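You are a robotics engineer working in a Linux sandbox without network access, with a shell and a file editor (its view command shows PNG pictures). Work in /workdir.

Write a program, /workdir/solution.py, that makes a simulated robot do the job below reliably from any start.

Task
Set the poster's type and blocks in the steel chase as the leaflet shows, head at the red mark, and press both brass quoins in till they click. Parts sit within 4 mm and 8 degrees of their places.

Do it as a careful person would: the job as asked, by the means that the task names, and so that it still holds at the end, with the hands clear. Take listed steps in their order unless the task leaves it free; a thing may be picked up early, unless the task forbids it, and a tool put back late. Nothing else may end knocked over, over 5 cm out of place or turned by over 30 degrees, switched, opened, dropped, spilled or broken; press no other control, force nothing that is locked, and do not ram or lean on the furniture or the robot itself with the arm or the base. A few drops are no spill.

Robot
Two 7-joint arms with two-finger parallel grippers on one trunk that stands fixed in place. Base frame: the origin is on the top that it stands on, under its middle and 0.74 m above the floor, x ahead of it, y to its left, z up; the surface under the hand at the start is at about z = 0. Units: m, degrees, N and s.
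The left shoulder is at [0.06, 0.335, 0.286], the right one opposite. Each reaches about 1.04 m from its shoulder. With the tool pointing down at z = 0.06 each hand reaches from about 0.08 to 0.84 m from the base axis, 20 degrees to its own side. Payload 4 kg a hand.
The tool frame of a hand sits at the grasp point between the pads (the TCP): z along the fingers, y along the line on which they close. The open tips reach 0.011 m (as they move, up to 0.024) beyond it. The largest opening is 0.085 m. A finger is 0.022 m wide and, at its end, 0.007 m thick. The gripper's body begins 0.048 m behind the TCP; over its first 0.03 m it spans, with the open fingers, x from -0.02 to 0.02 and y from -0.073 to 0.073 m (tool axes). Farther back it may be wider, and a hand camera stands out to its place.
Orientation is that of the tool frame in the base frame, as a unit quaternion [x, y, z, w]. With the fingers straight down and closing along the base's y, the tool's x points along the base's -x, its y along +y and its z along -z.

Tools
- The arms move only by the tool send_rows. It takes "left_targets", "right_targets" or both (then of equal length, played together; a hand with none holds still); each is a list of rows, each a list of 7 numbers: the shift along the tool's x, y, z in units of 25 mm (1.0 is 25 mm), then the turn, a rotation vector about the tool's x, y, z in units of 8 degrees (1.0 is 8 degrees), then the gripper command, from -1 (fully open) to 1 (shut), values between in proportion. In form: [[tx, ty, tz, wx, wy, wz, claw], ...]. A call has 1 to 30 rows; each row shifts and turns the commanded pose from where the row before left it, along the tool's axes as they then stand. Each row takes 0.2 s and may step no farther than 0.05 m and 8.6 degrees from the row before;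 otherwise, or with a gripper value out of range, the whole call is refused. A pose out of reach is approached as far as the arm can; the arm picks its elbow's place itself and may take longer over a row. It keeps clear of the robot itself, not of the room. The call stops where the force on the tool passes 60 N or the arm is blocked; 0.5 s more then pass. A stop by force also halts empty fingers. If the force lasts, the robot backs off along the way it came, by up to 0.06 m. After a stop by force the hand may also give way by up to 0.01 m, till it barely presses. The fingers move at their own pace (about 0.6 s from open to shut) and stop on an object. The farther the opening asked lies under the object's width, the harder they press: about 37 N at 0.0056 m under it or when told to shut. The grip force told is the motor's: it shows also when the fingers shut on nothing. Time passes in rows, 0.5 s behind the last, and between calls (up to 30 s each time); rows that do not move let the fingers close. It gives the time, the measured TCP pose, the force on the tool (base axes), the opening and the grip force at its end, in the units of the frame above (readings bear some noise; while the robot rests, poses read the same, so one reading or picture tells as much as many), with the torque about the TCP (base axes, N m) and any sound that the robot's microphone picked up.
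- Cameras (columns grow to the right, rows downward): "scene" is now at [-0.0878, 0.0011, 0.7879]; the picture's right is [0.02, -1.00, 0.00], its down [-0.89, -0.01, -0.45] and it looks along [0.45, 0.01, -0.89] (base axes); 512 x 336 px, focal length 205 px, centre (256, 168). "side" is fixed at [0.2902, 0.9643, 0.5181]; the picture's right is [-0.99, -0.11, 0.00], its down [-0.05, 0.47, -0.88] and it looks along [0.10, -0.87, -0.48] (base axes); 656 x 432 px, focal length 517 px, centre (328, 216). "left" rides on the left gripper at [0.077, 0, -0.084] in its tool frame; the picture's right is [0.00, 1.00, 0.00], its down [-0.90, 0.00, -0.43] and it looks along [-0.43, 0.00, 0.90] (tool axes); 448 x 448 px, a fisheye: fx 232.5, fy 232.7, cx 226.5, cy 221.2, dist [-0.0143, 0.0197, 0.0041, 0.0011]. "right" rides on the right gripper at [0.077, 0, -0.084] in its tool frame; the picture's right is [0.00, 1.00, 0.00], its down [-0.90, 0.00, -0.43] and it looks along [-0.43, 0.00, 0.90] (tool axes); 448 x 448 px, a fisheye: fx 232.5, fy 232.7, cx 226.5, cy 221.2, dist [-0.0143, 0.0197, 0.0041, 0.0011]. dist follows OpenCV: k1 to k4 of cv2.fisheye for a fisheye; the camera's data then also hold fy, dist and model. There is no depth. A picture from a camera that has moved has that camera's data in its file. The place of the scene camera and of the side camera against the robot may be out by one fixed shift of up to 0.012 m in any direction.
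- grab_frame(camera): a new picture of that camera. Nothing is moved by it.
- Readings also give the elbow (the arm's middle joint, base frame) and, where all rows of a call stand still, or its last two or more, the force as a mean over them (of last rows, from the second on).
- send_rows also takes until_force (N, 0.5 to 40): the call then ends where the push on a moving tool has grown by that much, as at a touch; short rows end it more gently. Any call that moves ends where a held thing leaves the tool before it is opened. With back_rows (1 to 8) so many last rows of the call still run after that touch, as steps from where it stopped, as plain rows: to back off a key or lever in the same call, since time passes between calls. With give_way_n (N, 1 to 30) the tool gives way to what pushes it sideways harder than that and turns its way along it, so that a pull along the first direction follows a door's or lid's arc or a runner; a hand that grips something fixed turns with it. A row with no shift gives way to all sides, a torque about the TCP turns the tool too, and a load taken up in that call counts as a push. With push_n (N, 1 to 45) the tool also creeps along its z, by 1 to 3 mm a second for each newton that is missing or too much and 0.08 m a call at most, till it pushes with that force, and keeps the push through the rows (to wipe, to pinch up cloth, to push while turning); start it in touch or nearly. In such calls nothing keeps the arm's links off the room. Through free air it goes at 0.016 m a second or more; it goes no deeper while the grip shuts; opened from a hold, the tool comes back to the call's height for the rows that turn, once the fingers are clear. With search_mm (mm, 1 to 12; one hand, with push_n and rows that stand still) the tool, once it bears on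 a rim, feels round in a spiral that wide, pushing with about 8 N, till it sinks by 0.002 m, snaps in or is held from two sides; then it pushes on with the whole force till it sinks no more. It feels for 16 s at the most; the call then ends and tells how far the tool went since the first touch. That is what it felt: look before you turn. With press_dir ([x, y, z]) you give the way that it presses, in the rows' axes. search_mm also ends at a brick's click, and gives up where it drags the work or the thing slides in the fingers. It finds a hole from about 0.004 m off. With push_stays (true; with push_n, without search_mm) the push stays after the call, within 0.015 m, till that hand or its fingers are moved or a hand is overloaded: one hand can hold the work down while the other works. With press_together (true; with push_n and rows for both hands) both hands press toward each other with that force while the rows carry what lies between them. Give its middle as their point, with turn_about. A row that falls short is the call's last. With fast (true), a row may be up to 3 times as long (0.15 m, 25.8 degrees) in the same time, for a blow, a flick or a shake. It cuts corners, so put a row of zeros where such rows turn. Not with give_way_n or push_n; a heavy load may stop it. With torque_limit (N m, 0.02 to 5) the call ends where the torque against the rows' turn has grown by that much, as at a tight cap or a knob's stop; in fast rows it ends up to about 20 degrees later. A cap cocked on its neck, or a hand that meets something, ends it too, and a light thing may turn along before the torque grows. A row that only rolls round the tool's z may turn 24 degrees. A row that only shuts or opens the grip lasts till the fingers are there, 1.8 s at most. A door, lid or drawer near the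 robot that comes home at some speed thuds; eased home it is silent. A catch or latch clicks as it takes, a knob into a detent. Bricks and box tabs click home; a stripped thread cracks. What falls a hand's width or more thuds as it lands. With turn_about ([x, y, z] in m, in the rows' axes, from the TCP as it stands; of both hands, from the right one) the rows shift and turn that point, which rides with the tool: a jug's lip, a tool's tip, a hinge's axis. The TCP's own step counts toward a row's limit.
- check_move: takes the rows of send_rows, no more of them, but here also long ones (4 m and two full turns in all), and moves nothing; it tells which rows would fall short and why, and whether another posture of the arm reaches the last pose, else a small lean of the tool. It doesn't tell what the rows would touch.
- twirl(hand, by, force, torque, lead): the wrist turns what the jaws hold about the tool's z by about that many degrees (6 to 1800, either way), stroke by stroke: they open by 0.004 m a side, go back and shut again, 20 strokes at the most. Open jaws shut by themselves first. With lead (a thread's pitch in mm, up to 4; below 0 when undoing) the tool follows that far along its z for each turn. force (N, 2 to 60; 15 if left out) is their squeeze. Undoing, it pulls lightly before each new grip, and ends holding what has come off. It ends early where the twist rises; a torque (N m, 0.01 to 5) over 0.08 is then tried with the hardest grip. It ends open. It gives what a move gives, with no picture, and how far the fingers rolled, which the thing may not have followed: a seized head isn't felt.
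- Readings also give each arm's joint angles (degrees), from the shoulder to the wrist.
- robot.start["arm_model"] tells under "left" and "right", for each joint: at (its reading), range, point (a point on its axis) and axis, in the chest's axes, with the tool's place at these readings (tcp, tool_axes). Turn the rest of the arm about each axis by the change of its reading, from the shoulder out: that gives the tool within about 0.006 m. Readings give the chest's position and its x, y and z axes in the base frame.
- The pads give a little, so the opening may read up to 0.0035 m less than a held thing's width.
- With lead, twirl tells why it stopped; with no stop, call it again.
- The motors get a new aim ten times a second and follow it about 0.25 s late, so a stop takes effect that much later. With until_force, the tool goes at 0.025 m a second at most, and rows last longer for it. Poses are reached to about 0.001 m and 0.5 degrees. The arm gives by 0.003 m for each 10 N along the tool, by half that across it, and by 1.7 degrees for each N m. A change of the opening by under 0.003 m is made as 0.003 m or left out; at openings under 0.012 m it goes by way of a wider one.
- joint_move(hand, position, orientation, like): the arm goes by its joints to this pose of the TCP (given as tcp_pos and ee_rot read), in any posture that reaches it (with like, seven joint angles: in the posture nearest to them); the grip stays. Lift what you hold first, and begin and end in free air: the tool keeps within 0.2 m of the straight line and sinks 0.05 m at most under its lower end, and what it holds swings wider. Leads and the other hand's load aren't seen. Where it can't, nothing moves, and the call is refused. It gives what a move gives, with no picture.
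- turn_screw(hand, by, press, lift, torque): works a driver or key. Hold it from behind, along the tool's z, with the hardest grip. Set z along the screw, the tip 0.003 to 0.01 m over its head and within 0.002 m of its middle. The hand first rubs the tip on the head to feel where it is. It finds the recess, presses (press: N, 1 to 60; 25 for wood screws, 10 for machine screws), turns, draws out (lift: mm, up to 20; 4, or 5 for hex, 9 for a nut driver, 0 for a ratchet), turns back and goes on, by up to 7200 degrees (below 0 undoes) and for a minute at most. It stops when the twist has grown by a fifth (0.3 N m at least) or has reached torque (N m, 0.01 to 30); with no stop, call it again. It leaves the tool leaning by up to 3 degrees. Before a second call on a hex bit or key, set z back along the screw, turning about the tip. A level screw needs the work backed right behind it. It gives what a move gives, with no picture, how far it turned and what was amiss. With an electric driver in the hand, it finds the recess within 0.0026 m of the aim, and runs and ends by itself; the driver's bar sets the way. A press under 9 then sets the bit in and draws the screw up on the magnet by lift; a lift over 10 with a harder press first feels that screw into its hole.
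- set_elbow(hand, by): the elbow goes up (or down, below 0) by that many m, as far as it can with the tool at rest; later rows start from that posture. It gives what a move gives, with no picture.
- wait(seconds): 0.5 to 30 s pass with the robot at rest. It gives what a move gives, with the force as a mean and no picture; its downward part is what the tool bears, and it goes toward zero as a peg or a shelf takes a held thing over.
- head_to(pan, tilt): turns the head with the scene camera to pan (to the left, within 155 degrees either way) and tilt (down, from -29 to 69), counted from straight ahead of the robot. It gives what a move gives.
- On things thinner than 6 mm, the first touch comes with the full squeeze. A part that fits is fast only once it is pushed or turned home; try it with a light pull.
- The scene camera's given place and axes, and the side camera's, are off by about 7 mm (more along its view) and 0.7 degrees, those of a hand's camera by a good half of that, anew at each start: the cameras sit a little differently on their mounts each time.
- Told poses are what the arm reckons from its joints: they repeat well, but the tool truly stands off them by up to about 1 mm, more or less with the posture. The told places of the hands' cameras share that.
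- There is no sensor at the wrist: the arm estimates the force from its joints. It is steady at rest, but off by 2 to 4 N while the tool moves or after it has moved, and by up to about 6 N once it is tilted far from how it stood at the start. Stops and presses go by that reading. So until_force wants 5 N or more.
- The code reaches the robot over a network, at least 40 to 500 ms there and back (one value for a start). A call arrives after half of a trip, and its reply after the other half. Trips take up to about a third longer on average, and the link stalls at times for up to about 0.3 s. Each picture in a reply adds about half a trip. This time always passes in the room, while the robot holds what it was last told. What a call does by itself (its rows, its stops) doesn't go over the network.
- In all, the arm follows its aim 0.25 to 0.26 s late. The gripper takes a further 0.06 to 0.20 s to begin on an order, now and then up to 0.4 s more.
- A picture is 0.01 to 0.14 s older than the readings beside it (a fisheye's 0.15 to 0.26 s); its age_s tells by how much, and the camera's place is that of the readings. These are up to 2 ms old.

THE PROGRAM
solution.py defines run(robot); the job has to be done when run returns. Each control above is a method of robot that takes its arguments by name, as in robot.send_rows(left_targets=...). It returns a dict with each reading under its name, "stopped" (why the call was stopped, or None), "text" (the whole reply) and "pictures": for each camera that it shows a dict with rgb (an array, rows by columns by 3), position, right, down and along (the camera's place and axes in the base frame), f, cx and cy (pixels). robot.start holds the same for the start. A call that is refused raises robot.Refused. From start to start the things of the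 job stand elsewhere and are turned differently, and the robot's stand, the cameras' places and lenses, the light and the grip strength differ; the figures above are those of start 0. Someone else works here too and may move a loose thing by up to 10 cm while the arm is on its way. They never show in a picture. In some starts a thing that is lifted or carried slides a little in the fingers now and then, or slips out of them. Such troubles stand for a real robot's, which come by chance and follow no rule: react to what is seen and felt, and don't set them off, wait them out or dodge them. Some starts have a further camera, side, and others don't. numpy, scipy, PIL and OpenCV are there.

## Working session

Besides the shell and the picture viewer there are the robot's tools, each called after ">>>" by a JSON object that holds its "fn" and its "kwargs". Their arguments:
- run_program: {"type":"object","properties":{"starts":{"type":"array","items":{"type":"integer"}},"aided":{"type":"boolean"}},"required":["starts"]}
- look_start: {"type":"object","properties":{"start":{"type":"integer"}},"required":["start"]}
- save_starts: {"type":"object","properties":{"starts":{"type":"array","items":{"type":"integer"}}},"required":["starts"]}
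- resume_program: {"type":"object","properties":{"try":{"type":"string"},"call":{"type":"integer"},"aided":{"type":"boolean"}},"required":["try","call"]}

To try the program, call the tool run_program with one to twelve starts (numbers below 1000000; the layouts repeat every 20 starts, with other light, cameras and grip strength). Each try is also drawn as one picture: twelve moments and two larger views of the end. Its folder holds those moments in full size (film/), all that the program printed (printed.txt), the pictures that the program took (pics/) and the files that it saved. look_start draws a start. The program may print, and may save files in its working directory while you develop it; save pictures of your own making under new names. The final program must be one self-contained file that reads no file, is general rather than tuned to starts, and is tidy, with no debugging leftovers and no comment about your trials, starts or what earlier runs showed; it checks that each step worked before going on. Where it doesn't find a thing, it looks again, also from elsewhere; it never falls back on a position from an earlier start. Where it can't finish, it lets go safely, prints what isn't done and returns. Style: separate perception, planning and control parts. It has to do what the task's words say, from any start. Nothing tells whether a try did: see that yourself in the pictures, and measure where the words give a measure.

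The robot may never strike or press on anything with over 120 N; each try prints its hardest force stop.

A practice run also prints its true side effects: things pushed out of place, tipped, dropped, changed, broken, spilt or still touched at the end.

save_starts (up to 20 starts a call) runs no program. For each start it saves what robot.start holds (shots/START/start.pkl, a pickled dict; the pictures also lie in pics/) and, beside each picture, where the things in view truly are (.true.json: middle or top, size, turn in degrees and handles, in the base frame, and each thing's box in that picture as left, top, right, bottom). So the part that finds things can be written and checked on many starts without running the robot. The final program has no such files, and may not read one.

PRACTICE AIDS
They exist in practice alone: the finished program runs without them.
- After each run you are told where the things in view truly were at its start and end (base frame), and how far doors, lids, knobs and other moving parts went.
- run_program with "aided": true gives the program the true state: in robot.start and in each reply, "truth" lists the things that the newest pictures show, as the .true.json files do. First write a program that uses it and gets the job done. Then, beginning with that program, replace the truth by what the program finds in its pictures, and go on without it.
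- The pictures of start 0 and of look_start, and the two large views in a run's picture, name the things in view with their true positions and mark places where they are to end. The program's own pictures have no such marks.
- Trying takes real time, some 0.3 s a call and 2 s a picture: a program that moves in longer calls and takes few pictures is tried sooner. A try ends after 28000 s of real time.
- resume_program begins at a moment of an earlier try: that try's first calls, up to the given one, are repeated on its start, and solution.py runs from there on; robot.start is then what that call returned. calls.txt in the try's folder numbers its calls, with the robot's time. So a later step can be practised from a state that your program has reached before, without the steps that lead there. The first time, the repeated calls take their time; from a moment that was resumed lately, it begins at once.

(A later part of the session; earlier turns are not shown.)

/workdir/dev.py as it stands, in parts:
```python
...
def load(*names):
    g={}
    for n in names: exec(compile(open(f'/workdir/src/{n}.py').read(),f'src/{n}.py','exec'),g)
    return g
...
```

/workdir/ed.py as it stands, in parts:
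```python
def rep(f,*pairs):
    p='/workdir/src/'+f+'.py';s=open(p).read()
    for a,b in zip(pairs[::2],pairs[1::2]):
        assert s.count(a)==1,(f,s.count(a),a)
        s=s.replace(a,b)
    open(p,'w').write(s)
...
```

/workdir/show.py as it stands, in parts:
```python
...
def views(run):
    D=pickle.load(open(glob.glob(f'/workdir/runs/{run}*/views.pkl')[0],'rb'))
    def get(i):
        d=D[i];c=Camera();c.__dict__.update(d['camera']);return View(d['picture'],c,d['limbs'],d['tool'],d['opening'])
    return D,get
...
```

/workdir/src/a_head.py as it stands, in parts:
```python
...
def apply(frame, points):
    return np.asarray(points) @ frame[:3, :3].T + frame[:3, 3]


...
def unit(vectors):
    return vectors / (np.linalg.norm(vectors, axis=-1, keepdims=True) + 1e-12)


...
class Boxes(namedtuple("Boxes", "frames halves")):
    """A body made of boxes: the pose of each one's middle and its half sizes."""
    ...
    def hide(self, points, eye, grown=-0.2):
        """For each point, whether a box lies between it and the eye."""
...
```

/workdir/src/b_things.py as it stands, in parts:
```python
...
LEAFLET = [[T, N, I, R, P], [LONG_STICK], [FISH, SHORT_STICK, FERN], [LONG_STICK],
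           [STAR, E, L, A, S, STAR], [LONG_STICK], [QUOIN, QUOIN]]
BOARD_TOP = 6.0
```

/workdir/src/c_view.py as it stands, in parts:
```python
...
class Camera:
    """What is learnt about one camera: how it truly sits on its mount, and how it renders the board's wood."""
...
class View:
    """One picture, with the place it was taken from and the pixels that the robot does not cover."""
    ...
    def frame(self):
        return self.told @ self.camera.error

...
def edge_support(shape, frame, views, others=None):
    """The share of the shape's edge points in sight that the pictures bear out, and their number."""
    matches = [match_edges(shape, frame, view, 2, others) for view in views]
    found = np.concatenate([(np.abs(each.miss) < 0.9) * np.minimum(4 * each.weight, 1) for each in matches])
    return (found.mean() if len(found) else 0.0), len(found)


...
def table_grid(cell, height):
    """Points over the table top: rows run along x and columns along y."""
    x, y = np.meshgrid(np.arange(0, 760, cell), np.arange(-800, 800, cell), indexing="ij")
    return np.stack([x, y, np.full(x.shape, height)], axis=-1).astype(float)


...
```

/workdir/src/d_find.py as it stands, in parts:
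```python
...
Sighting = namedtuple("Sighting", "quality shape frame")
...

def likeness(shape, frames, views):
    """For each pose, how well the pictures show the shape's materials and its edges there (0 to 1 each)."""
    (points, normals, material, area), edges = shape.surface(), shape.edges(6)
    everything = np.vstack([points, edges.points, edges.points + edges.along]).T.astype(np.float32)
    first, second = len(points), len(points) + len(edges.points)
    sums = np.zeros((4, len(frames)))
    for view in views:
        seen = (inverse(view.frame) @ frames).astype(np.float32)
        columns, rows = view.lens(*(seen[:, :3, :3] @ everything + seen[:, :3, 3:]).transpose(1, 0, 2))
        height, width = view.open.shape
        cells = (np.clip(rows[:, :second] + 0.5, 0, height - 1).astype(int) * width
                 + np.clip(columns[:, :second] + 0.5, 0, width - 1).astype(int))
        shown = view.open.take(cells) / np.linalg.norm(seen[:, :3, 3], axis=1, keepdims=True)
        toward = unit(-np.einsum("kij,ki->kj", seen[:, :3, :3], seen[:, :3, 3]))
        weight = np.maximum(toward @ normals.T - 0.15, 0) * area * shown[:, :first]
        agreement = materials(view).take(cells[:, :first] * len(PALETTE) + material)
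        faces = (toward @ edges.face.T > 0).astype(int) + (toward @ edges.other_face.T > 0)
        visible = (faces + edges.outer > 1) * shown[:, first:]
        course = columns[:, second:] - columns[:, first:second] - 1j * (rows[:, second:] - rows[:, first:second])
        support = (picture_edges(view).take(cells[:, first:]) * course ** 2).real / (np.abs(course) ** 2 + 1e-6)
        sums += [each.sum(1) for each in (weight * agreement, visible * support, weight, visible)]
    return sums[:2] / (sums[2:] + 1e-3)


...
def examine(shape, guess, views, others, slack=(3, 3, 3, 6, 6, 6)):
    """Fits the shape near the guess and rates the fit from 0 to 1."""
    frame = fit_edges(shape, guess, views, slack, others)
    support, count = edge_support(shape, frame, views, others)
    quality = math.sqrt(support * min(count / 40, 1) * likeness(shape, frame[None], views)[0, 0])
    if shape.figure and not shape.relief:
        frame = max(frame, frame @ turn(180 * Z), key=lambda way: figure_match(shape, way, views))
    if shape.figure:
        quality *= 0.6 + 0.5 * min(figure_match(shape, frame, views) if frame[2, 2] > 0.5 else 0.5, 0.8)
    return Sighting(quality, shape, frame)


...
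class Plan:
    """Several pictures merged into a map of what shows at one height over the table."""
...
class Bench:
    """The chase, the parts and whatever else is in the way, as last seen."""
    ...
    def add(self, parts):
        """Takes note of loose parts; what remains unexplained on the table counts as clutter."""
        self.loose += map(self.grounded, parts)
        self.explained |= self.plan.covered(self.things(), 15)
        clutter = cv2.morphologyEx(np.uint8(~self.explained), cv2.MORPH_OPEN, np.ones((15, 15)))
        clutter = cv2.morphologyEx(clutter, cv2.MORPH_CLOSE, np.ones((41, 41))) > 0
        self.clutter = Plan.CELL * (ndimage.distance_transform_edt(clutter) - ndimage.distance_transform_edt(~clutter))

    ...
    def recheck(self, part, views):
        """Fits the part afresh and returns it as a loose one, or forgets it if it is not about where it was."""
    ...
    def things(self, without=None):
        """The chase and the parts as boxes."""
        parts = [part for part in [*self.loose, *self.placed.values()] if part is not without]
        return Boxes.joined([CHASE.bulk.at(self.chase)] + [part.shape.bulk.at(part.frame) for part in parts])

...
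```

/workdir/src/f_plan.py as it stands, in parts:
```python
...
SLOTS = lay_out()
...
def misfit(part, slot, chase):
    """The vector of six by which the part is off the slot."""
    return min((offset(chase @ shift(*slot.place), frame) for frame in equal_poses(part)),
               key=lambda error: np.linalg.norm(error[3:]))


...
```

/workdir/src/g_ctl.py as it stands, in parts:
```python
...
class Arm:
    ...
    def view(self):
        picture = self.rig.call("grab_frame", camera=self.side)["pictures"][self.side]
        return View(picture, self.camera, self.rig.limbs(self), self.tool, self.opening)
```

```bash
cd /workdir && cat src/h_job.py src/z_dev.py lg.sh mk.sh show.py
```

```text
MOST_STEPS, MOST_STEPS_A_PART = 220, 30


class Compositor:
    """Does the job part by part, looking at the outcome of each step."""

    def __init__(self, robot):
        self.rig = Rig(robot)
        self.planner = Planner(self.rig.arms)
        self.arm, self.bench = self.rig.arms[0], None
        self.steps, self.efforts, self.pushed = 0, Counter(), Counter()

    # ---- Getting about ----

    def travel(self, end, load=None):
        self.arm.raise_elbow()
        for way in self.planner.ways(self.arm, end, load):
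            if self.arm.can_follow(way):
                return self.arm.must_follow(way + [end])
        raise Setback("there is no clear way")

    def park(self):
        side = np.sign(self.arm.reach.shoulder[1])
        self.travel(tool_pose(self.arm.reach.shoulder + (270, 190 * side, 40), -60 * side))
        self.arm.parked = True

    def use(self, arm):
        if arm is not self.arm and not self.arm.parked:
            self.park()
        self.arm, arm.parked = arm, False

    # ---- Looking ----

    def views_from(self, stations):
        """A picture from over each (point, height, wrist roll) that the arm can get to."""
        views, self.arm.asked_opening = [], WIDE_OPEN
        for point, height, roll in stations:
            for tool in itertools.islice(self.planner.viewpoints(self.arm, point, height, roll), 0, 12, 4):
                try:
                    self.travel(tool)
                except Setback:
                    continue
                views.append(self.arm.view())
                break
        return views

    def sweep_side(self, chase):
        side = np.sign(self.arm.reach.shoulder[1])
        stations = (-130, 150, 50), (80, 170, 30), (80, 310, 0), (-130, 290, 0), (-110, 430, -30), (80, 450, -60)
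        return self.views_from([(chase[:3, 3] + (x, side * y, 0), 285, side * roll) for x, y, roll in stations])

    def find_chase(self):
        for pan in (None, 30, -30, 0):
            if pan is not None:
                self.rig.call("head_to", pan=pan, tilt=58)
            chase, match = spot_chase(self.rig.head_view())
            if match > 0.7:
                return chase
            for arm in self.rig.arms:
                self.use(arm)
            self.park()
        raise Setback("the chase is not to be seen")

    def learn_camera(self, chase):
        """Calibrates the working hand's camera at the chase; returns the chase's pose and the pictures."""
        arm, side = self.arm, np.sign(self.arm.reach.shoulder[1])
        for higher in (0, 25, 50):
            views = self.views_from([(chase[:3, 3], height + higher, side * roll)
                                     for height, roll in ((250, -110), (165, -40), (210, 50))])
            if len(views) > 1:
                seen, match = spot_chase(views[0])
                chase = calibrate(arm.camera, views, seen if match > 0.7 else chase)
                arm.camera.wood = wood_colour(views, chase)
                if all(edge_support(CHASE, chase, [view])[0] > 0.55 for view in views):
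                    return chase, views
        raise Setback("the chase is not made out from close by")

    def get_bearings(self):
        """Learns both hand cameras and finds the chase and all the parts."""
        chase, views = self.find_chase(), []
        for arm in self.rig.arms[::-1]:
            self.use(arm)
            chase, close = self.learn_camera(chase)
            views += close + self.sweep_side(chase)
        self.bench = self.planner.bench = Bench(chase, views)
        self.bench.add(find_parts(self.bench.missing(), views, self.bench.things()))

    def check_chase(self, views, held=None):
        """Whether the chase is about where it was; if not, finds it again from higher up."""
        if self.bench.follow_chase(views, held):
            return True
        self.arm.follow(straight(self.arm.aim, shift(z=max(220 - self.arm.aim[2, 3], 10)) @ self.arm.aim))
        view = self.arm.view()
        guesses = (snap_chase(guess, view) for guess in (self.bench.chase, spot_chase(view)[0]))
        self.bench.follow_chase([view], guess=max(guesses, key=lambda guess: edge_support(CHASE, guess, [view])[0]))
        return False

    def search_near(self, point):
        """Looks from three sides and finds the loose parts round the point afresh."""
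        bench, roll = self.bench, np.clip(self.arm.roll, -90, 90)
        ways = apply(turn(47 * self.steps * Z), [(50, 0, 0), (-35, 55, 0), (-35, -55, 0)])
        views = self.views_from([(point + way, 215, roll) for way in ways])
        if len(views) < 2:
            return
        if level_distance(point, bench.chase[:3, 3]) < 160:
            self.check_chase(views)
        bench.forget(*(part for part in bench.loose if level_distance(part.frame[:3, 3], point) < 125))
        for ground in (4, 16, 28):
            if bench.missing():
                bench.add(find_parts(bench.missing(), views, bench.things(), point, ground))

    def search_everywhere(self):
        bench, views = self.bench, []
        middle = bench.chase @ turn(47 * self.steps * Z) @ shift(25)
        for arm in sorted(self.rig.arms, key=lambda arm: arm.parked):
            self.use(arm)
            views += self.views_from([(middle[:3, 3], 260, 0)]) + self.sweep_side(middle)
        bench.forget(*bench.loose)
        for ground in (4, 16, 28):
            bench.add(find_parts(bench.missing(), views, bench.things(), None, ground))

    def look_at(self, part, views):
        """Checks the part in the pictures; if it is gone, searches round its place and returns None."""
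        if self.bench.over_chase(part) and not self.check_chase(views):
            return None
        seen = self.bench.recheck(part, views)
        if not seen:
            self.search_near(part.frame[:3, 3])
        return seen

    def inspect(self, slot):
        """Looks at the part in this slot from the head's side and from the foot's."""
        bench, views = self.bench, []
        middle = shift(*bench.placed[slot].frame[:3, 3]) @ pose(bench.chase[:3, :3])
        arm, tools = self.planner.handiest([middle @ shift(0, aside, 68) @ DOWN for aside in (25, -35)])
        self.use(arm)
        arm.asked_opening = WIDE_OPEN
        for tool in tools:
            self.travel(tool)
            views.append(arm.view())
        seen = self.look_at(bench.unplace(slot), views)
        if seen and lies_near(misfit(seen, slot, bench.chase)):
            bench.place(seen, slot)

    # ---- Handling one part ----

    def pick(self, move):
        arm, grasp = self.arm, move.frame @ move.hold
        arm.move_to(grasp @ shift(z=-22))
        if arm.creep([grasp]) and apart(arm.tool, grasp)[0] > 2.5:
            raise Setback("the fingers met something")
        arm.grip(0)
        self.bench.forget(move.part)
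        if not -4.5 < arm.opening - move.width < 2:
            raise Setback("the grip is not as wide as the part")

    def carry(self, move, goal):
        """Brings the part over the goal; returns how it then sits in the fingers, and the picture."""
        shape, arm = move.part.shape, self.arm
        self.travel(settled(shape, goal, CARRY_HEIGHT) @ move.hold, shape.bulk.at(inverse(move.hold)))
        view = arm.view()
        if not arm.holding:
            raise Setback("the part slipped out")
        return find_in_hand(shape, move.hold, view), view

    def let_go(self, move, wider, ground):
        """Opens the fingers and draws the hand back; returns the part as it should now lie."""
        arm, shape = self.arm, move.part.shape
        frame = settled(shape, levelled(shape, arm.tool @ inverse(move.hold)), ground)
        arm.grip(move.width + wider)
        arm.move_to(arm.aim @ shift(z=-25), 13)
        return self.bench.grounded(Sighting(0, shape, frame))

    def put_down(self, move):
        hold, _ = self.carry(move, move.goal)
        move = move if hold is None else move._replace(hold=hold)
        self.arm.move_to(shift(z=25) @ move.goal @ move.hold)
        self.arm.creep([move.goal @ move.hold])
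        self.bench.add([self.let_go(move, 10, BOARD_TOP)])

    def press_in(self, seat, hold):
        """Presses the held quoin down till it clicks, trying a little to either side if it does not."""
        for along, force in ((0, 32), (0, 45), (2, 45), (-2, 45), (4, 45), (-4, 45)):
            self.arm.creep([seat @ shift(along, -0.6, height) @ hold for height in (4.5, 1)])
            if not self.arm.holding:
                raise Setback("the quoin slipped out")
            self.arm.press(force)
            if self.rig.clicked:
                return True
            self.arm.creep([shift(z=4.5) @ self.arm.aim])
        return self.rig.clicked

    def enter(self, move, slot, release, trial):
        """Takes the held part along its way into the chase; returns whether it got there."""
        arm, bench, seat = self.arm, self.bench, self.bench.chase @ shift(*slot.place)
        jutting = [misfit(part, other, bench.chase)[0] for other, part in bench.placed.items() if other.line == slot.line]
        room = SIDE_ROOM + max(jutting + [0]) + trial
        way = [seat @ step @ move.hold for step in entry(slot, *release, room, trial)]
        arm.move_to(shift(z=8) @ way[0])
        if arm.creep(way) and apart(arm.tool, way[-1])[0] > 3.5:
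            return False
        return self.press_in(seat, move.hold) if slot.shape.is_quoin else True

    def set_in(self, move, slot):
        """Sets the held part down in the chase or, if it will not go in, on a free spot."""
        bench, planner, shape = self.bench, self.planner, slot.shape
        release = planner.release_point(slot, move.hold, move.width)
        for trial in range(3):
            hold, view = self.carry(move, bench.chase @ shift(*slot.place) @ entry(slot, *(release or (0, 0)))[0])
            move = move if hold is None else move._replace(hold=hold)
            release = planner.release_point(slot, move.hold, move.width)
            if not release or hold is None:
                break
            held = shape.bulk.at(self.arm.tool @ inverse(hold))
            if self.check_chase([view], held) and self.enter(move, slot, release, trial):
                part = self.let_go(move, LET_GO, bench.chase[2, 3])
                return bench.place(part._replace(quality=float(shape.is_quoin)), slot)
        else:
            bench.doubt_last_line()
        move = planner.with_goal(move, np.eye(4), slot, planner.resting_spots(move.part, slot, move.arm))
        if move.goal is None:
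            raise Setback("there is no free spot")
        return self.put_down(move)

    def push_home(self, slot):
        bench, part = self.bench, self.bench.placed[slot]
        self.pushed[slot] += 1
        for stroke in self.planner.pushes(part, slot) or []:
            arm, (start, end) = self.planner.handiest(stroke)
            self.use(arm)
            arm.grip(0)
            self.travel(shift(z=14) @ start)
            arm.creep([start, end])
            moved = apart(arm.tool, end)[0] < 7
            bench.placed[slot] = Sighting(0, slot.shape, bench.chase @ shift(*slot.place) if moved else part.frame)
            away = shift(*3 * unit((start - end)[:3, 3])) @ arm.aim
            arm.must_follow([away] + straight(away, shift(z=25) @ away))

    def drag_clear(self, part):
        plan = self.planner.drag(part)
        if plan:
            arm, start, end = plan
            self.use(arm)
            arm.grip(0)
            self.travel(shift(z=12) @ start)
            arm.creep([start])
            arm.press(7, straight(arm.aim, end @ inverse(start) @ arm.aim, 2))
            arm.move_to(shift(z=25) @ arm.aim)
        self.search_near(part.frame[:3, 3])

    def fetch(self, slot, parts, wanted=True):
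        """Takes one of the parts into the slot, or a stage nearer to it."""
        move = self.planner.next_move(parts, slot, wanted)
        if not move:
            return self.drag_clear(parts[0])
        self.planner.tried.append(move)
        self.use(move.arm)
        self.arm.asked_opening = move.opening
        self.travel(move.frame @ move.hold @ shift(z=-HOVER))
        part = self.look_at(move.part, [self.arm.view()])
        if not part:
            return None
        frame = min(equal_poses(part), key=lambda each: apart(each, move.frame)[1])
        move = move._replace(part=part, frame=levelled(part.shape, frame))
        if apart(move.frame @ move.hold, self.arm.aim)[1] > 15:
            return None
        self.rig.clicked, self.pushed[slot] = False, 0
        self.pick(move)
        return self.set_in(move, slot) if move.goal is None else self.put_down(move)

    # ---- The job ----

    def is_done(self, slot):
        part = self.bench and self.bench.placed.get(slot)
        return bool(part and part.quality) and (
            slot.shape.is_quoin or is_home(misfit(part, slot, self.bench.chase), self.pushed[slot]))

    def advance(self, slot):
        """Takes the one step that brings this slot nearer to being filled."""
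        bench = self.bench
        if slot in bench.placed and self.pushed[slot] > 4:
            return self.fetch(slot, [bench.unplace(slot)])
        if slot in bench.placed:
            part = bench.placed[slot]
            released = not self.pushed[slot] and not is_home(misfit(part, slot, bench.chase), 0)
            return self.push_home(slot) if part.quality or released else self.inspect(slot)
        strays = [part for part in bench.loose if bench.over_chase(part)]
        parts = [part for part in strays or bench.loose if part.shape is slot.shape]
        for part in parts:
            if lies_near(misfit(part, slot, bench.chase)) and (
                    self.rig.clicked if slot.shape.is_quoin else self.planner.pushes(part, slot)):
                return bench.place(part, slot)
        if parts:
            return self.fetch(slot, parts)
        if strays:
            return self.fetch(next(each for each in SLOTS if each.shape is strays[0].shape), strays[:1], False)
        return self.search_everywhere()

    def let_go_safely(self):
        """Lowers anything held till it rests, opens the fingers and lifts the hand."""
        arm = self.arm
        if arm.holding:
            arm.creep([shift(z=min(tip_reach(arm.opening) + 8 - arm.aim[2, 3], 0)) @ arm.aim])
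        arm.grip(min(arm.opening + 8, WIDE_OPEN))
        arm.follow(straight(arm.aim, shift(z=40) @ arm.aim))

    def work(self):
        self.get_bearings()
        upset = None
        for self.steps in range(MOST_STEPS):
            slot = next((each for each in SLOTS if not self.is_done(each)), None)
            if slot is None:
                return
            self.efforts[slot] += 1
            if self.efforts[slot] > MOST_STEPS_A_PART:
                raise Setback(f"the {slot.shape.name} would not go in")
            try:
                if upset is None:
                    self.advance(slot)
                else:
                    where, upset = upset, None
                    self.search_near(where)
            except Setback:
                upset = self.arm.tool[:3, 3]
                self.let_go_safely()

    def finish(self):
        """Takes the hand away and returns the slots that are not filled."""
        try:
            self.let_go_safely()
            self.park()
        except Setback as setback:
            print("The hand could not be parked:", setback)
        return [slot for slot in SLOTS if not self.is_done(slot)]


def run(robot):
    compositor = Compositor(robot)
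    try:
        compositor.work()
    except Setback as setback:
        print("Stopped:", setback)
    left = compositor.finish()
    if left:
        print("Not set:", ", ".join(slot.shape.name for slot in left))
    else:
        print("The forme is set and both quoins have clicked.")


# DEV
import sys, time, pickle, traceback
_LOG = open('log.txt', 'w', buffering=1); _VIEWS = []; _C = []
def _p(*a): print(f"{_C[0].rig.reading['clock']:.0f}" if _C else '', *a, file=_LOG)
def _r(a, n=1): return np.round(np.asarray(a, float), n).tolist()
def _wrap(owner, name, show):
    f = owner[name] if isinstance(owner, dict) else getattr(owner, name)
    def g(*a, **k):
        r = f(*a, **k); show(r, *a, **k); return r
    owner.__setitem__(name, g) if isinstance(owner, dict) else setattr(owner, name, g)
def _pre(owner, name, show):
    f = getattr(owner, name)
    def g(*a, **k):
        show(*a, **k); return f(*a, **k)
    setattr(owner, name, g)
_N = [0]
def _call(r, rig, control, **k):
    _N[0] += 1
    if r.get('stopped') or r.get('heard'): _p('  #', _N[0], control, (r.get('stopped') or '')[:75], 'HEARD '+str(r['heard']) if r.get('heard') else '')
    if control == 'set_elbow': _p('  elbow', round(k['by'], 3))
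    if control == 'check_move' and 'fall short' in r['text']: _p('  check', r['text'][:130].replace('\n', ' '))
_wrap(Rig, 'call', _call)
def _state():
    b = _C[0].bench if _C else None
    return b and dict(chase=b.chase, loose=[(x.quality, x.shape.name, x.frame) for x in b.loose], placed=[(SLOTS.index(s), x.quality, x.shape.name, x.frame) for s, x in b.placed.items()],
                      arm=_C[0].arm.side, pushed={SLOTS.index(s): n for s, n in _C[0].pushed.items()})
def _view(r, v, picture, camera, limbs, tool=None, opening=85):
    _VIEWS.append(dict(picture=dict(picture), limbs=limbs, tool=tool, opening=opening, camera=camera.__dict__, call=_N[0], state=_state(), truth=_C[0].rig.reading.get('truth')))
_wrap(View, '__init__', _view)
_wrap(Compositor, '__init__', lambda r, c, robot: _C.append(c))
_wrap(globals(), 'find_parts', lambda r, w, *a: _p('find v', len(_VIEWS) - 1, len(r), 'of', len(w), [(x.shape.name, round(float(x.quality), 2), _r(x.frame[:3, 3], 0), _r(x.frame[2, 2])) for x in sorted(r, key=lambda x: x.quality)[:3]]))
_Q = [0]
_wrap(globals(), 'examine', lambda r, *a: _Q.append(round(float(r.quality), 2)))
_wrap(globals(), 'find_in_hand', lambda r, s, h, v: _p('  inhand v', len(_VIEWS) - 1, 'LOST' if r is None else (_r(edge_support(s, v.tool @ inverse(r), [v])[0], 2), _r(offset(inverse(h), inverse(r))))))
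_wrap(Bench, 'recheck', lambda r, b, p, v: _p('  recheck' if len(v) == 1 else '  inspect', 'v', len(_VIEWS) - 1, p.shape.name, (round(float(r.quality), 2), _r(offset(p.frame, r.frame))) if r else ('LOST', _Q[-2:])))
_wrap(Bench, 'follow_chase', lambda r, b, v, *a, **k: _p('  chase', _r(b.chase[:3, 3]), _r(heading(b.chase[:3, 0]), 2), _r(edge_support(CHASE, b.chase, v, b.things())[0], 2), '' if r else 'LOST'))
_wrap(Compositor, 'learn_camera', lambda r, c, ch: _p('cal', _r(r[0][:3, 3]), _r(offset(np.eye(4), c.arm.camera.error)), [_r(edge_support(CHASE, r[0], [v])[0], 2) for v in r[1]]))
_pre(Compositor, 'pick', lambda c, m: _p('PICK #', _N[0], m.part.shape.name, m.arm.side, 'cost', _r(m.cost), 'at', _r(m.frame[:3, 3], 0), 'lean', _r(np.linalg.norm(yaw_and_lean(m.frame @ m.hold)[1]), 0), 'roll', _r(m.arm.roll, 0), 'goal', m.goal is not None and _r(m.goal[:3, 3], 0)))
_wrap(Compositor, 'pick', lambda r, c, m: _p('  width', _r(c.arm.opening - m.width), 'err', _r(offset(m.frame @ m.hold, c.arm.tool))))
_wrap(Arm, 'creep', lambda r, a, cs, *x, **k: _p('  creep', _r(offset(cs[-1], a.tool)[:3]), 'F', _r(a.read('force'), 0)))
_wrap(Arm, 'press', lambda r, a, f, *x: _p('  press', f, _r(a.tool[:3, 3]), 'F', _r(a.read('force'), 0), a.rig.clicked))
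_wrap(Compositor, 'enter', lambda r, c, m, s, rel, t: r or _p('CAUGHT #', _N[0], s.shape.name, _r(rel)))
_wrap(Planner, 'release_point', lambda r, p, s, *a: r or _p('NOROOM', s.shape.name))
_wrap(Planner, 'pushes', lambda r, p, x, s: r or _p('NOPUSH', s.shape.name))
_pre(Compositor, 'drag_clear', lambda c, p: _p('DRAG #', _N[0], p.shape.name))
_pre(Compositor, 'search_everywhere', lambda c: _p('EVERYWHERE #', _N[0], [s.name for s in c.bench.missing()]))
Setback.__init__ = lambda s, reason: _p('SETBACK #', _N[0], reason[:90])
_pre(Compositor, 'push_home', lambda c, s: _p('  push', c.pushed[s], 'from', _r(misfit(c.bench.placed[s], s, c.bench.chase))))
_wrap(Compositor, 'advance', lambda r, c, s: c.is_done(s) and _p('SEATED #', _N[0], s.shape.name, _r(misfit(c.bench.placed[s], s, c.bench.chase)), 'steps', c.efforts[s], 'cpu', round(time.process_time())))
_run = run
def run(robot):
    try: _run(robot)
    except Exception: traceback.print_exc(file=_LOG); traceback.print_exc()
    finally:
        pickle.dump(_VIEWS, open('views.pkl', 'wb'))
        c = _C[0]
        if c.bench:
            b = c.bench
            pickle.dump(dict(cams={a.side: a.camera.__dict__ for a in c.rig.arms}, board=b.board, board_half=b.board_half, fixtures=tuple(b.fixtures), explained=np.packbits(b.explained)), open('bench.pkl', 'wb'))
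for d in /workdir/runs/$1*; do echo "== $(basename $d) $(grep -c SEATED $d/log.txt) seated, $(grep -c PICK $d/log.txt) picks: $(tail -2 $d/printed.txt | tr '\n' ' ' | cut -c1-150)"; grep -E "SETBACK|LOST|CAUGHT|NOROOM|NOPUSH|DRAG|EVERYWHERE|Error|check |push [1-9]|thud" $d/log.txt | grep -v "recheck.*(0\|recheck.*(1" | cut -c1-${3:-110} | head -${2:-12}; done
cd /workdir; cat src/[a-h]_*.py $@ > solution.py; python3 -c "import ast;ast.parse(open('/workdir/solution.py').read())"; wc -l solution.py
from dev import *
g=load('a_head','b_things','c_view','d_find');globals().update(g)
NAMES={x.name:x for x in sum(LEAFLET,[])}
def views(run):
    D=pickle.load(open(glob.glob(f'/workdir/runs/{run}*/views.pkl')[0],'rb'))
    def get(i):
        d=D[i];c=Camera();c.__dict__.update(d['camera']);return View(d['picture'],c,d['limbs'],d['tool'],d['opening'])
    return D,get
if __name__=='__main__':
    D,get=views(sys.argv[1]);ims=[]
    full='-f' in sys.argv
    for i in [int(a) for a in sys.argv[2:] if a!='-f']:
        im=np.ascontiguousarray(D[i]['picture']['rgb'][:340] if full else cv2.resize(D[i]['picture']['rgb'][150:320,112:336],None,fx=2,fy=2,interpolation=cv2.INTER_CUBIC))
        cv2.putText(im,str(i),(5,20),0,.7,(255,0,0),2);ims.append(im)
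    n=min(len(ims),3)
    while len(ims)%n: ims.append(ims[0]*0)
    cv2.imwrite('v/a.png',np.vstack([np.hstack(ims[i:i+n]) for i in range(0,len(ims),n)])[...,::-1])
```

```bash
cd /workdir && ls runs && sh lg.sh 013 40 130; cat dev.py ed.py; grep -h "chase \[" runs/013_start41/log.txt | sed -n '1p;$p'; grep -h "chase \[" runs/013_start42/log.txt | sed -n '1p;$p'
```

```text
002_start0
003_start0
004_start0
005_start0
006_start0
007_start20
007_start21
007_start23
007_start24
007_start25
007_start26
007_start27
007_start30
007_start35
007_start36
007_start38
007_start39
008_start20
009_start20
010_start20
011_start20
012_start20
013_start41
013_start42
013_start48
014_start42
015_start42
016_start42
== 013_start41 19 seated, 24 picks: The forme is set and both quoins have clicked. 
435   inspect v 54 short stick ('LOST', [0.59, 0.58])
== 013_start42 19 seated, 33 picks: The forme is set and both quoins have clicked. 
177 SETBACK # 114 there is no clear way
187 SETBACK # 125 there is no clear way
311   push 1 from [-0.2, -1.3, -0.2, -0.0, 0.3, -0.4]
362 SETBACK # 255 the grip is not as wide as the part
521   inspect v 68 short stick ('LOST', [0.58, 0.54])
544 SETBACK # 377 stopped in row 5 (right hand): the held thing left the tool; the commanded pose is now the
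591   push 1 from [3.7, -0.3, -0.3, 0.0, -1.1, 0.2]
753   inspect v 99 letter L ('LOST', [0.34, 0.37])
770   recheck v 103 letter L ('LOST', [0.54, 0.54])
791 SETBACK # 562 the grip is not as wide as the part
812   recheck v 111 letter L ('LOST', [0.4, 0.4])
851   recheck v 117 letter L ('LOST', [0.53, 0.46])
872   recheck v 121 letter L ('LOST', [0.34, 0.34])
891   recheck v 125 letter L ('LOST', [0.62, 0.62])
1172 EVERYWHERE # 817 ['quoin']
== 013_start48 19 seated, 30 picks: The forme is set and both quoins have clicked. 
412   inspect v 54 short stick ('LOST', [0.59, 0.59])
420   push 1 from [0.2, -1.2, 0.0, 0.0, 0.1, 0.2]
434   inspect v 59 short stick ('LOST', [0.59, 0.58])
464 SETBACK # 322 stopped in row 4 (left hand): the held thing left the tool; the commanded pose is now the 
760   push 1 from [1.6, -1.4, -0.1, -0.0, 0.0, -1.4]
837 SETBACK # 590 stopped in row 4 (left hand): the held thing left the tool; the commanded pose is now the 
859 SETBACK # 607 there is no clear way
896 SETBACK # 632 there is no clear way
1010 NOROOM quoin
1029 SETBACK # 717 stopped in row 8 (right hand): the held thing left the tool; the commanded pose is now the
import pickle,glob,time,sys
def load(*names):
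    g={}
    for n in names: exec(compile(open(f'/workdir/src/{n}.py').read(),f'src/{n}.py','exec'),g)
    return g
def scene(g,s):
    c=pickle.load(open('/workdir/cal.pkl','rb'))[s]
    d=pickle.load(open('/workdir/'+c['file'],'rb'))
    cams={n:g['Camera']() for n in c['cams']}
    for n,(e,w) in c['cams'].items(): cams[n].error,cams[n].wood=e,w
    return [g['View'](p,cams[n],l,t,o) for p,n,l,t,o,_ in d],c['chase'],c['truth']
STARTS=[20,21,23,24,25,26,27,30,35,36,38,39]
def truth_parts(g,truth):
    import numpy as np
    out=[]
    for t in truth:
        n=t['name']
        sh=g[n[-1].upper()] if 'letter' in n else {'long':g['LONG_STICK'],'short':g['SHORT_STICK'],'fern':g['FERN'],'fish':g['FISH'],'star':g['STAR'],'brass':g['QUOIN']}.get(n.split()[0])
        if sh is None: continue
        out.append((sh,g['shift'](*1000*np.array(t['centre']))@g['turn'](t['yaw']*g['Z'])@g['shift'](0,0,-sh.relief/2),t['tilt']))
    return out
def rep(f,*pairs):
    p='/workdir/src/'+f+'.py';s=open(p).read()
    for a,b in zip(pairs[::2],pairs[1::2]):
        assert s.count(a)==1,(f,s.count(a),a)
        s=s.replace(a,b)
    open(p,'w').write(s)
def between(f,a,b,new):
    p='/workdir/src/'+f+'.py';s=open(p).read()
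    assert s.count(a)==1,(f,s.count(a),a)
    i=s.index(a);j=s.index(b,i+len(a)) if b else len(s)
    open(p,'w').write(s[:i]+new+s[j:])
114   chase [371.3, 28.5, 9.7] -90.0 0.94 
879   chase [371.2, 29.1, 9.6] -90.38 0.86 
120   chase [369.7, -19.4, 10.6] -89.87 0.97 
1287   chase [371.2, -19.3, 10.4] -90.19 0.89 
```

```bash
cd /workdir && cat > t9.py <<'E'
from dev import *
g=load('a_head','b_things','c_view','d_find','e_arm','f_plan');globals().update(g)
NAMES={x.name:x for x in sum(LEAFLET,[])}
def loadrun(run):
    d=glob.glob(f'/workdir/runs/{run}*')[0]
    D=pickle.load(open(d+'/views.pkl','rb'));B=pickle.load(open(d+'/bench.pkl','rb'))
    def get(i):
        d=D[i];c=Camera();c.__dict__.update(d['camera']);return View(d['picture'],c,d['limbs'],d['tool'],d['opening'])
    def bench(i):
        s=D[i]['state'];b=Bench.__new__(Bench)
        b.chase=s['chase'];b.loose=[Sighting(q,NAMES[n],f) for q,n,f in s['loose']];b.placed={SLOTS[k]:Sighting(q,NAMES[n],f) for k,q,n,f in s['placed']}
        b.plan=Plan.__new__(Plan);b.plan.grid=table_grid(2,BOARD_TOP);b.plan.weight=np.zeros(b.plan.grid.shape[:2])
        b.board,b.board_half,b.fixtures=B['board'],B['board_half'],Boxes(*B['fixtures'])
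        b.explained=np.unpackbits(B['explained'])[:b.plan.weight.size].reshape(b.plan.weight.shape)>0;b.add([])
        return b
    return D,get,bench
if __name__=='__main__':
    np.set_printoptions(precision=2,suppress=True,linewidth=150)
    for run,i in (('013_start41',54),('013_start42',68),('013_start48',54),('013_start48',59)):
        D,get,bench=loadrun(run);b=bench(i);p=b.placed[SLOTS[7]]
        r=b.recheck(p,[get(i-1),get(i)]);print(run,i,r and (r.quality,misfit(r,SLOTS[7],b.chase)))
    D,get,bench=loadrun('013_start42')
    for i in (103,111,117,121,125):
        b=bench(i);p=[x for x in b.loose if x.shape is L][0];v=get(i)
        r=b.recheck(p,[v]);print(i,r and r.quality,p.frame[:3,3],p.frame[2,:3],edge_support(L,p.frame,[v],b.things()),likeness(L,p.frame[None],[v]).T)
E
python3 - <<'E'
from ed import *
rep('d_find','''def likeness(shape, frames, views):
    """For each pose, how well the pictures show the shape's materials and its edges there (0 to 1 each)."""''','''def likeness(shape, frames, views, others=None):
    """For each pose, how well the pictures show the shape's materials and its edges there (0 to 1 each).

    What the other boxes hide of the shape at the first pose is left out."""''',
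'''        toward = unit(-np.einsum("kij''','''        if others is not None:
            shown[:, :first] *= ~others.hide(apply(frames[0], points + normals), view.eye)
        toward = unit(-np.einsum("kij''',
'likeness(shape, frame[None], views)[0, 0]','likeness(shape, frame[None], views, others)[0, 0]')
E
python3 t9.py; python3 show.py 013_start42 103 111 117 121 125 129 -f
```

```text
013_start41 54 (0.9657247549974638, array([-0.99, -0.81,  0.06,  0.1 ,  0.02, -0.06]))
013_start42 68 (0.9022016087991811, array([-0.2 ,  0.11, -0.06,  0.03, -0.03,  0.25]))
013_start48 54 (0.9796385203259151, array([-0.7 , -0.35, -0.02,  0.01,  0.05,  0.19]))
013_start48 59 (0.9517976991193475, array([-0.42, -0.14,  0.  ,  0.12,  0.05, -0.53]))
103 None [324.06  -4.28  30.36] [-0. -1. -0.] (np.float32(0.4578744), 133) [[0.56 0.33]]
111 None [326.03  -4.15  30.35] [-0. -1. -0.] (np.float32(0.66813517), 85) [[0.33 0.22]]
117 None [398.06 213.17  26.  ] [ 0.  1. -0.] (np.float32(0.52136755), 117) [[0.63 0.62]]
121 None [397.47 212.9   26.  ] [ 0. -1. -0.] (np.float32(0.60882443), 99) [[0.27 0.54]]
125 None [398.14 214.02  26.  ] [-0.  1.  0.] (np.float32(0.87261146), 157) [[0.7  0.63]]
```

View /workdir/v/a.png

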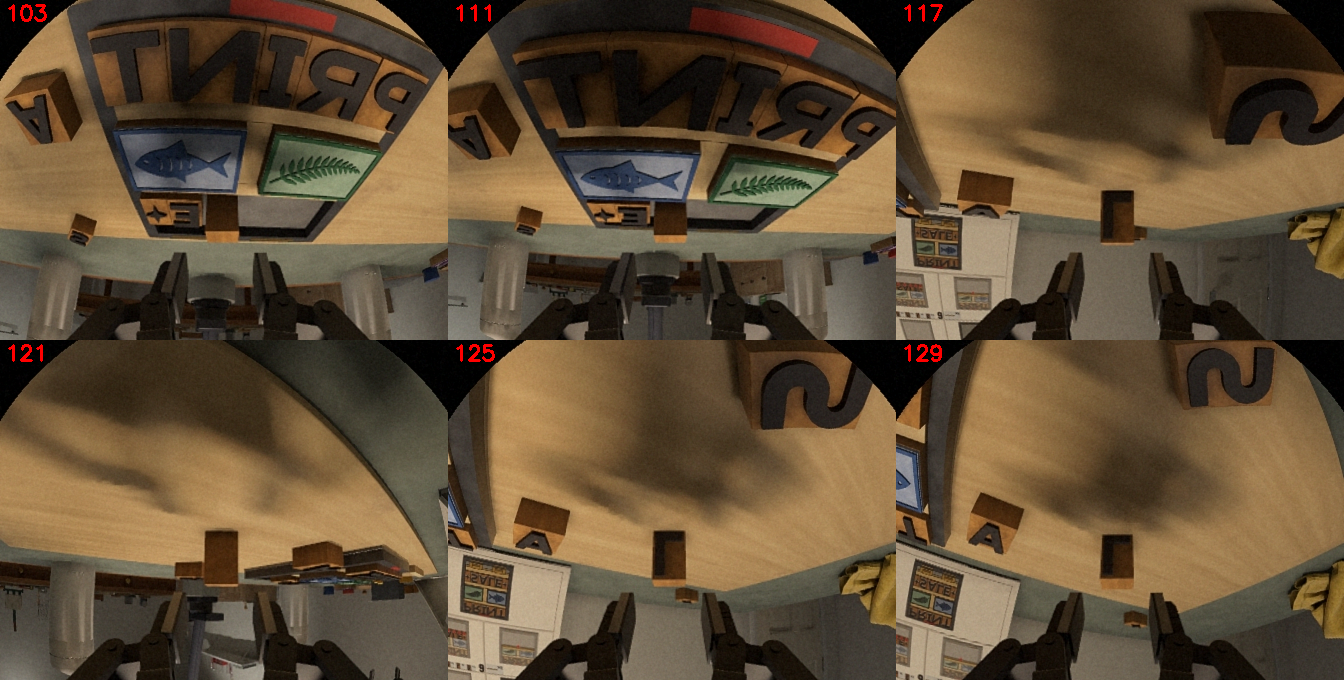

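```bash
cd /workdir && grep -n -B6 -A8 "no clear way" runs/013_start42/log.txt | cut -c1-170 | head -40; grep -n -B3 -A4 "no clear way" runs/013_start48/log.txt | cut -c1-170 | head -40; sed -n 108,116p runs/013_start42/calls.txt | cut -c1-150
```

```text
24-156   creep [0.2, 0.2, -0.4] F [-1.0, -2.0, 1.0]
25-158   push 0 from [-0.1, -12.3, -0.0, 0.0, -0.0, 0.1]
26-164   creep [0.2, 3.2, -0.1] F [-7.0, -1.0, 2.0]
27-169   chase [369.0, -19.9, 10.6] -89.91 0.99 
28-169   inspect v 26 letter N (0.91, [-0.1, 0.6, -0.1, -0.0, 0.3, -0.0])
29-169 SEATED # 111 letter N [0.1, 0.4, -0.2, -0.0, 0.3, -0.0] steps 3 cpu 25
30:177 SETBACK # 114 there is no clear way
31:187 SETBACK # 125 there is no clear way
32-197 find v 32 1 of 1 [('short stick', 0.95, [250.0, -423.0, 12.0], 1.0)]
33-206   recheck v 33 letter I (0.83, [-0.2, 0.8, -0.2, -0.2, -0.1, -0.1])
34-206 PICK # 139 letter I right cost 23.1 at [120.0, 118.0, 10.0] lean 15.0 roll 55.0 goal [490.0, -371.0, 17.0]
35-209   creep [-0.9, -0.4, -0.0] F [1.0, 1.0, 1.0]
36-211   width 0.0 err [-0.7, -0.6, -0.4, -0.1, 0.0, 0.1]
37-216   inhand v 34 (0.93, [0.1, 0.2, -1.0, -0.1, 1.0, 0.0])
38-220   creep [-0.4, -0.2, 0.8] F [-1.0, 1.0, 2.0]
39-224   elbow 0.075
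257-854 PICK # 604 quoin left cost 32.3 at [269.0, -87.0, 15.0] lean 35.0 roll -44.0 goal [254.0, -94.0, 14.0]
258-857   creep [0.1, 0.3, -0.1] F [-1.0, 1.0, 0.0]
259-859   width 0.0 err [0.1, 0.2, -0.2, -0.0, -0.2, -0.3]
260:859 SETBACK # 607 there is no clear way
261-860   creep [-1.3, 0.1, -2.2] F [-1.0, 2.0, 4.0]
262-872 find v 114 1 of 1 [('quoin', 0.88, [270.0, -86.0, 14.0], 0.0)]
263-880   recheck v 115 quoin (0.84, [-0.7, -0.0, -0.2, -0.1, 0.4, -0.1])
264-880 PICK # 622 quoin left cost 34.1 at [270.0, -87.0, 15.0] lean 45.0 roll 106.0 goal [254.0, -94.0, 14.0]
--
266-885   width 0.0 err [-0.5, -0.1, 0.0, 0.1, 0.0, -0.1]
267-890   inhand v 116 (0.93, [-0.0, 0.3, 0.1, -0.7, -0.2, -0.0])
268-893   creep [-0.7, 0.5, -0.5] F [-1.0, 3.0, 5.0]
269:896 SETBACK # 632 there is no clear way
270-907 find v 119 1 of 1 [('quoin', 0.86, [254.0, -93.0, 14.0], 1.0)]
271-922   recheck v 120 quoin (0.88, [-0.1, -0.5, 0.0, 0.4, -0.0, -1.7])
272-922 PICK # 649 quoin right cost 12.0 at [253.0, -93.0, 13.0] lean 0.0 roll 125.0 goal False
273-925   creep [-0.2, -1.0, -0.7] F [1.0, -0.0, -0.0]
108 167.2 s grab_frame
109 167.4 s check_move
110 169.1 s send_rows
111 169.2 s grab_frame
112 169.8 s check_move
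113 173.7 s send_rows
114 177.3 s send_rows
115 178.3 s send_rows
116 179.4 s send_rows
```

```bash
cd /workdir && cat t5.py; sed -n 601,634p runs/013_start48/calls.txt | cut -c1-100 | tr '\n' ';'
```

```text
from dev import *
g=load('a_head','b_things','c_view','d_find','e_arm','f_plan','g_ctl');globals().update(g)
import os
class Rb: start=pickle.load(open('shots/0/start.pkl','rb'))
rig=Rig(Rb)
for s in [int(a) for a in sys.argv[1:]]:
    V,ch,tr=scene(g,s);B=Bench(ch,V[1:]);fn=f'v/found{s}.pkl';names={x.name:x for x in sum(LEAFLET,[])}
    if not os.path.exists(fn): pickle.dump([(x.shape.name,x.frame) for x in find_parts(B.missing(),V[1:],B.things())],open(fn,'wb'))
    B.add([Sighting(1,names[n],f) for n,f in pickle.load(open(fn,'rb'))]);PL=Planner(rig.arms);PL.bench=B;o=[];t=time.time()
    rig.arms[0].parked=False;rig.arms[1].parked=True
    for slot in SLOTS:
        for k in range(4):
            m=PL.next_move([p for p in B.loose if p.shape is slot.shape],slot)
            if not m: o.append('NONE '+slot.shape.name);break
            for a in rig.arms: a.parked=a is not m.arm
            B.forget(m.part);lean=np.linalg.norm(yaw_and_lean(m.frame@m.hold)[1])
            o.append(f"{slot.shape.name.replace('letter ','')[:4]}:{m.arm.side[0]}{m.cost:.0f}"+(f"/{lean:.0f}" if lean>1 else '')+('>' if m.goal is not None else ''))
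            if m.goal is None:
                r=PL.release_point(slot,m.hold,m.width)
                if not r: o[-1]+=str(r and np.round(r,1))
                break
            B.add([Sighting(1,slot.shape,shift(z=-.6)@m.goal)])
        B.placed[slot]=Sighting(1,slot.shape,ch@shift(*slot.place))
    print(s,round(time.time()-t),*o,flush=True)
601 847.8 s grab_frame;602 849.6 s check_move;603 853.8 s send_rows;604 854.0 s grab_frame;605 855.1 s send_rows;606 857.3 s send_rows;607 859.3 s send_rows;608 860.5 s send_rows;609 862.6 s send_rows;610 863.7 s send_rows;611 863.9 s check_move;612 867.4 s send_rows;613 867.6 s grab_frame;614 867.9 s check_move;615 869.8 s send_rows;616 870.0 s grab_frame;617 870.4 s check_move;618 872.3 s send_rows;619 872.5 s grab_frame;620 874.6 s check_move;621 880.3 s send_rows;622 880.5 s grab_frame;623 881.6 s send_rows;624 883.7 s send_rows;625 885.4 s send_rows;626 885.6 s check_move;627 889.7 s send_rows;628 889.9 s grab_frame;629 891.1 s send_rows;630 893.4 s send_rows;631 894.7 s send_rows;632 895.8 s send_rows;633 897.1 s send_rows;634 898.2 s send_rows;
```

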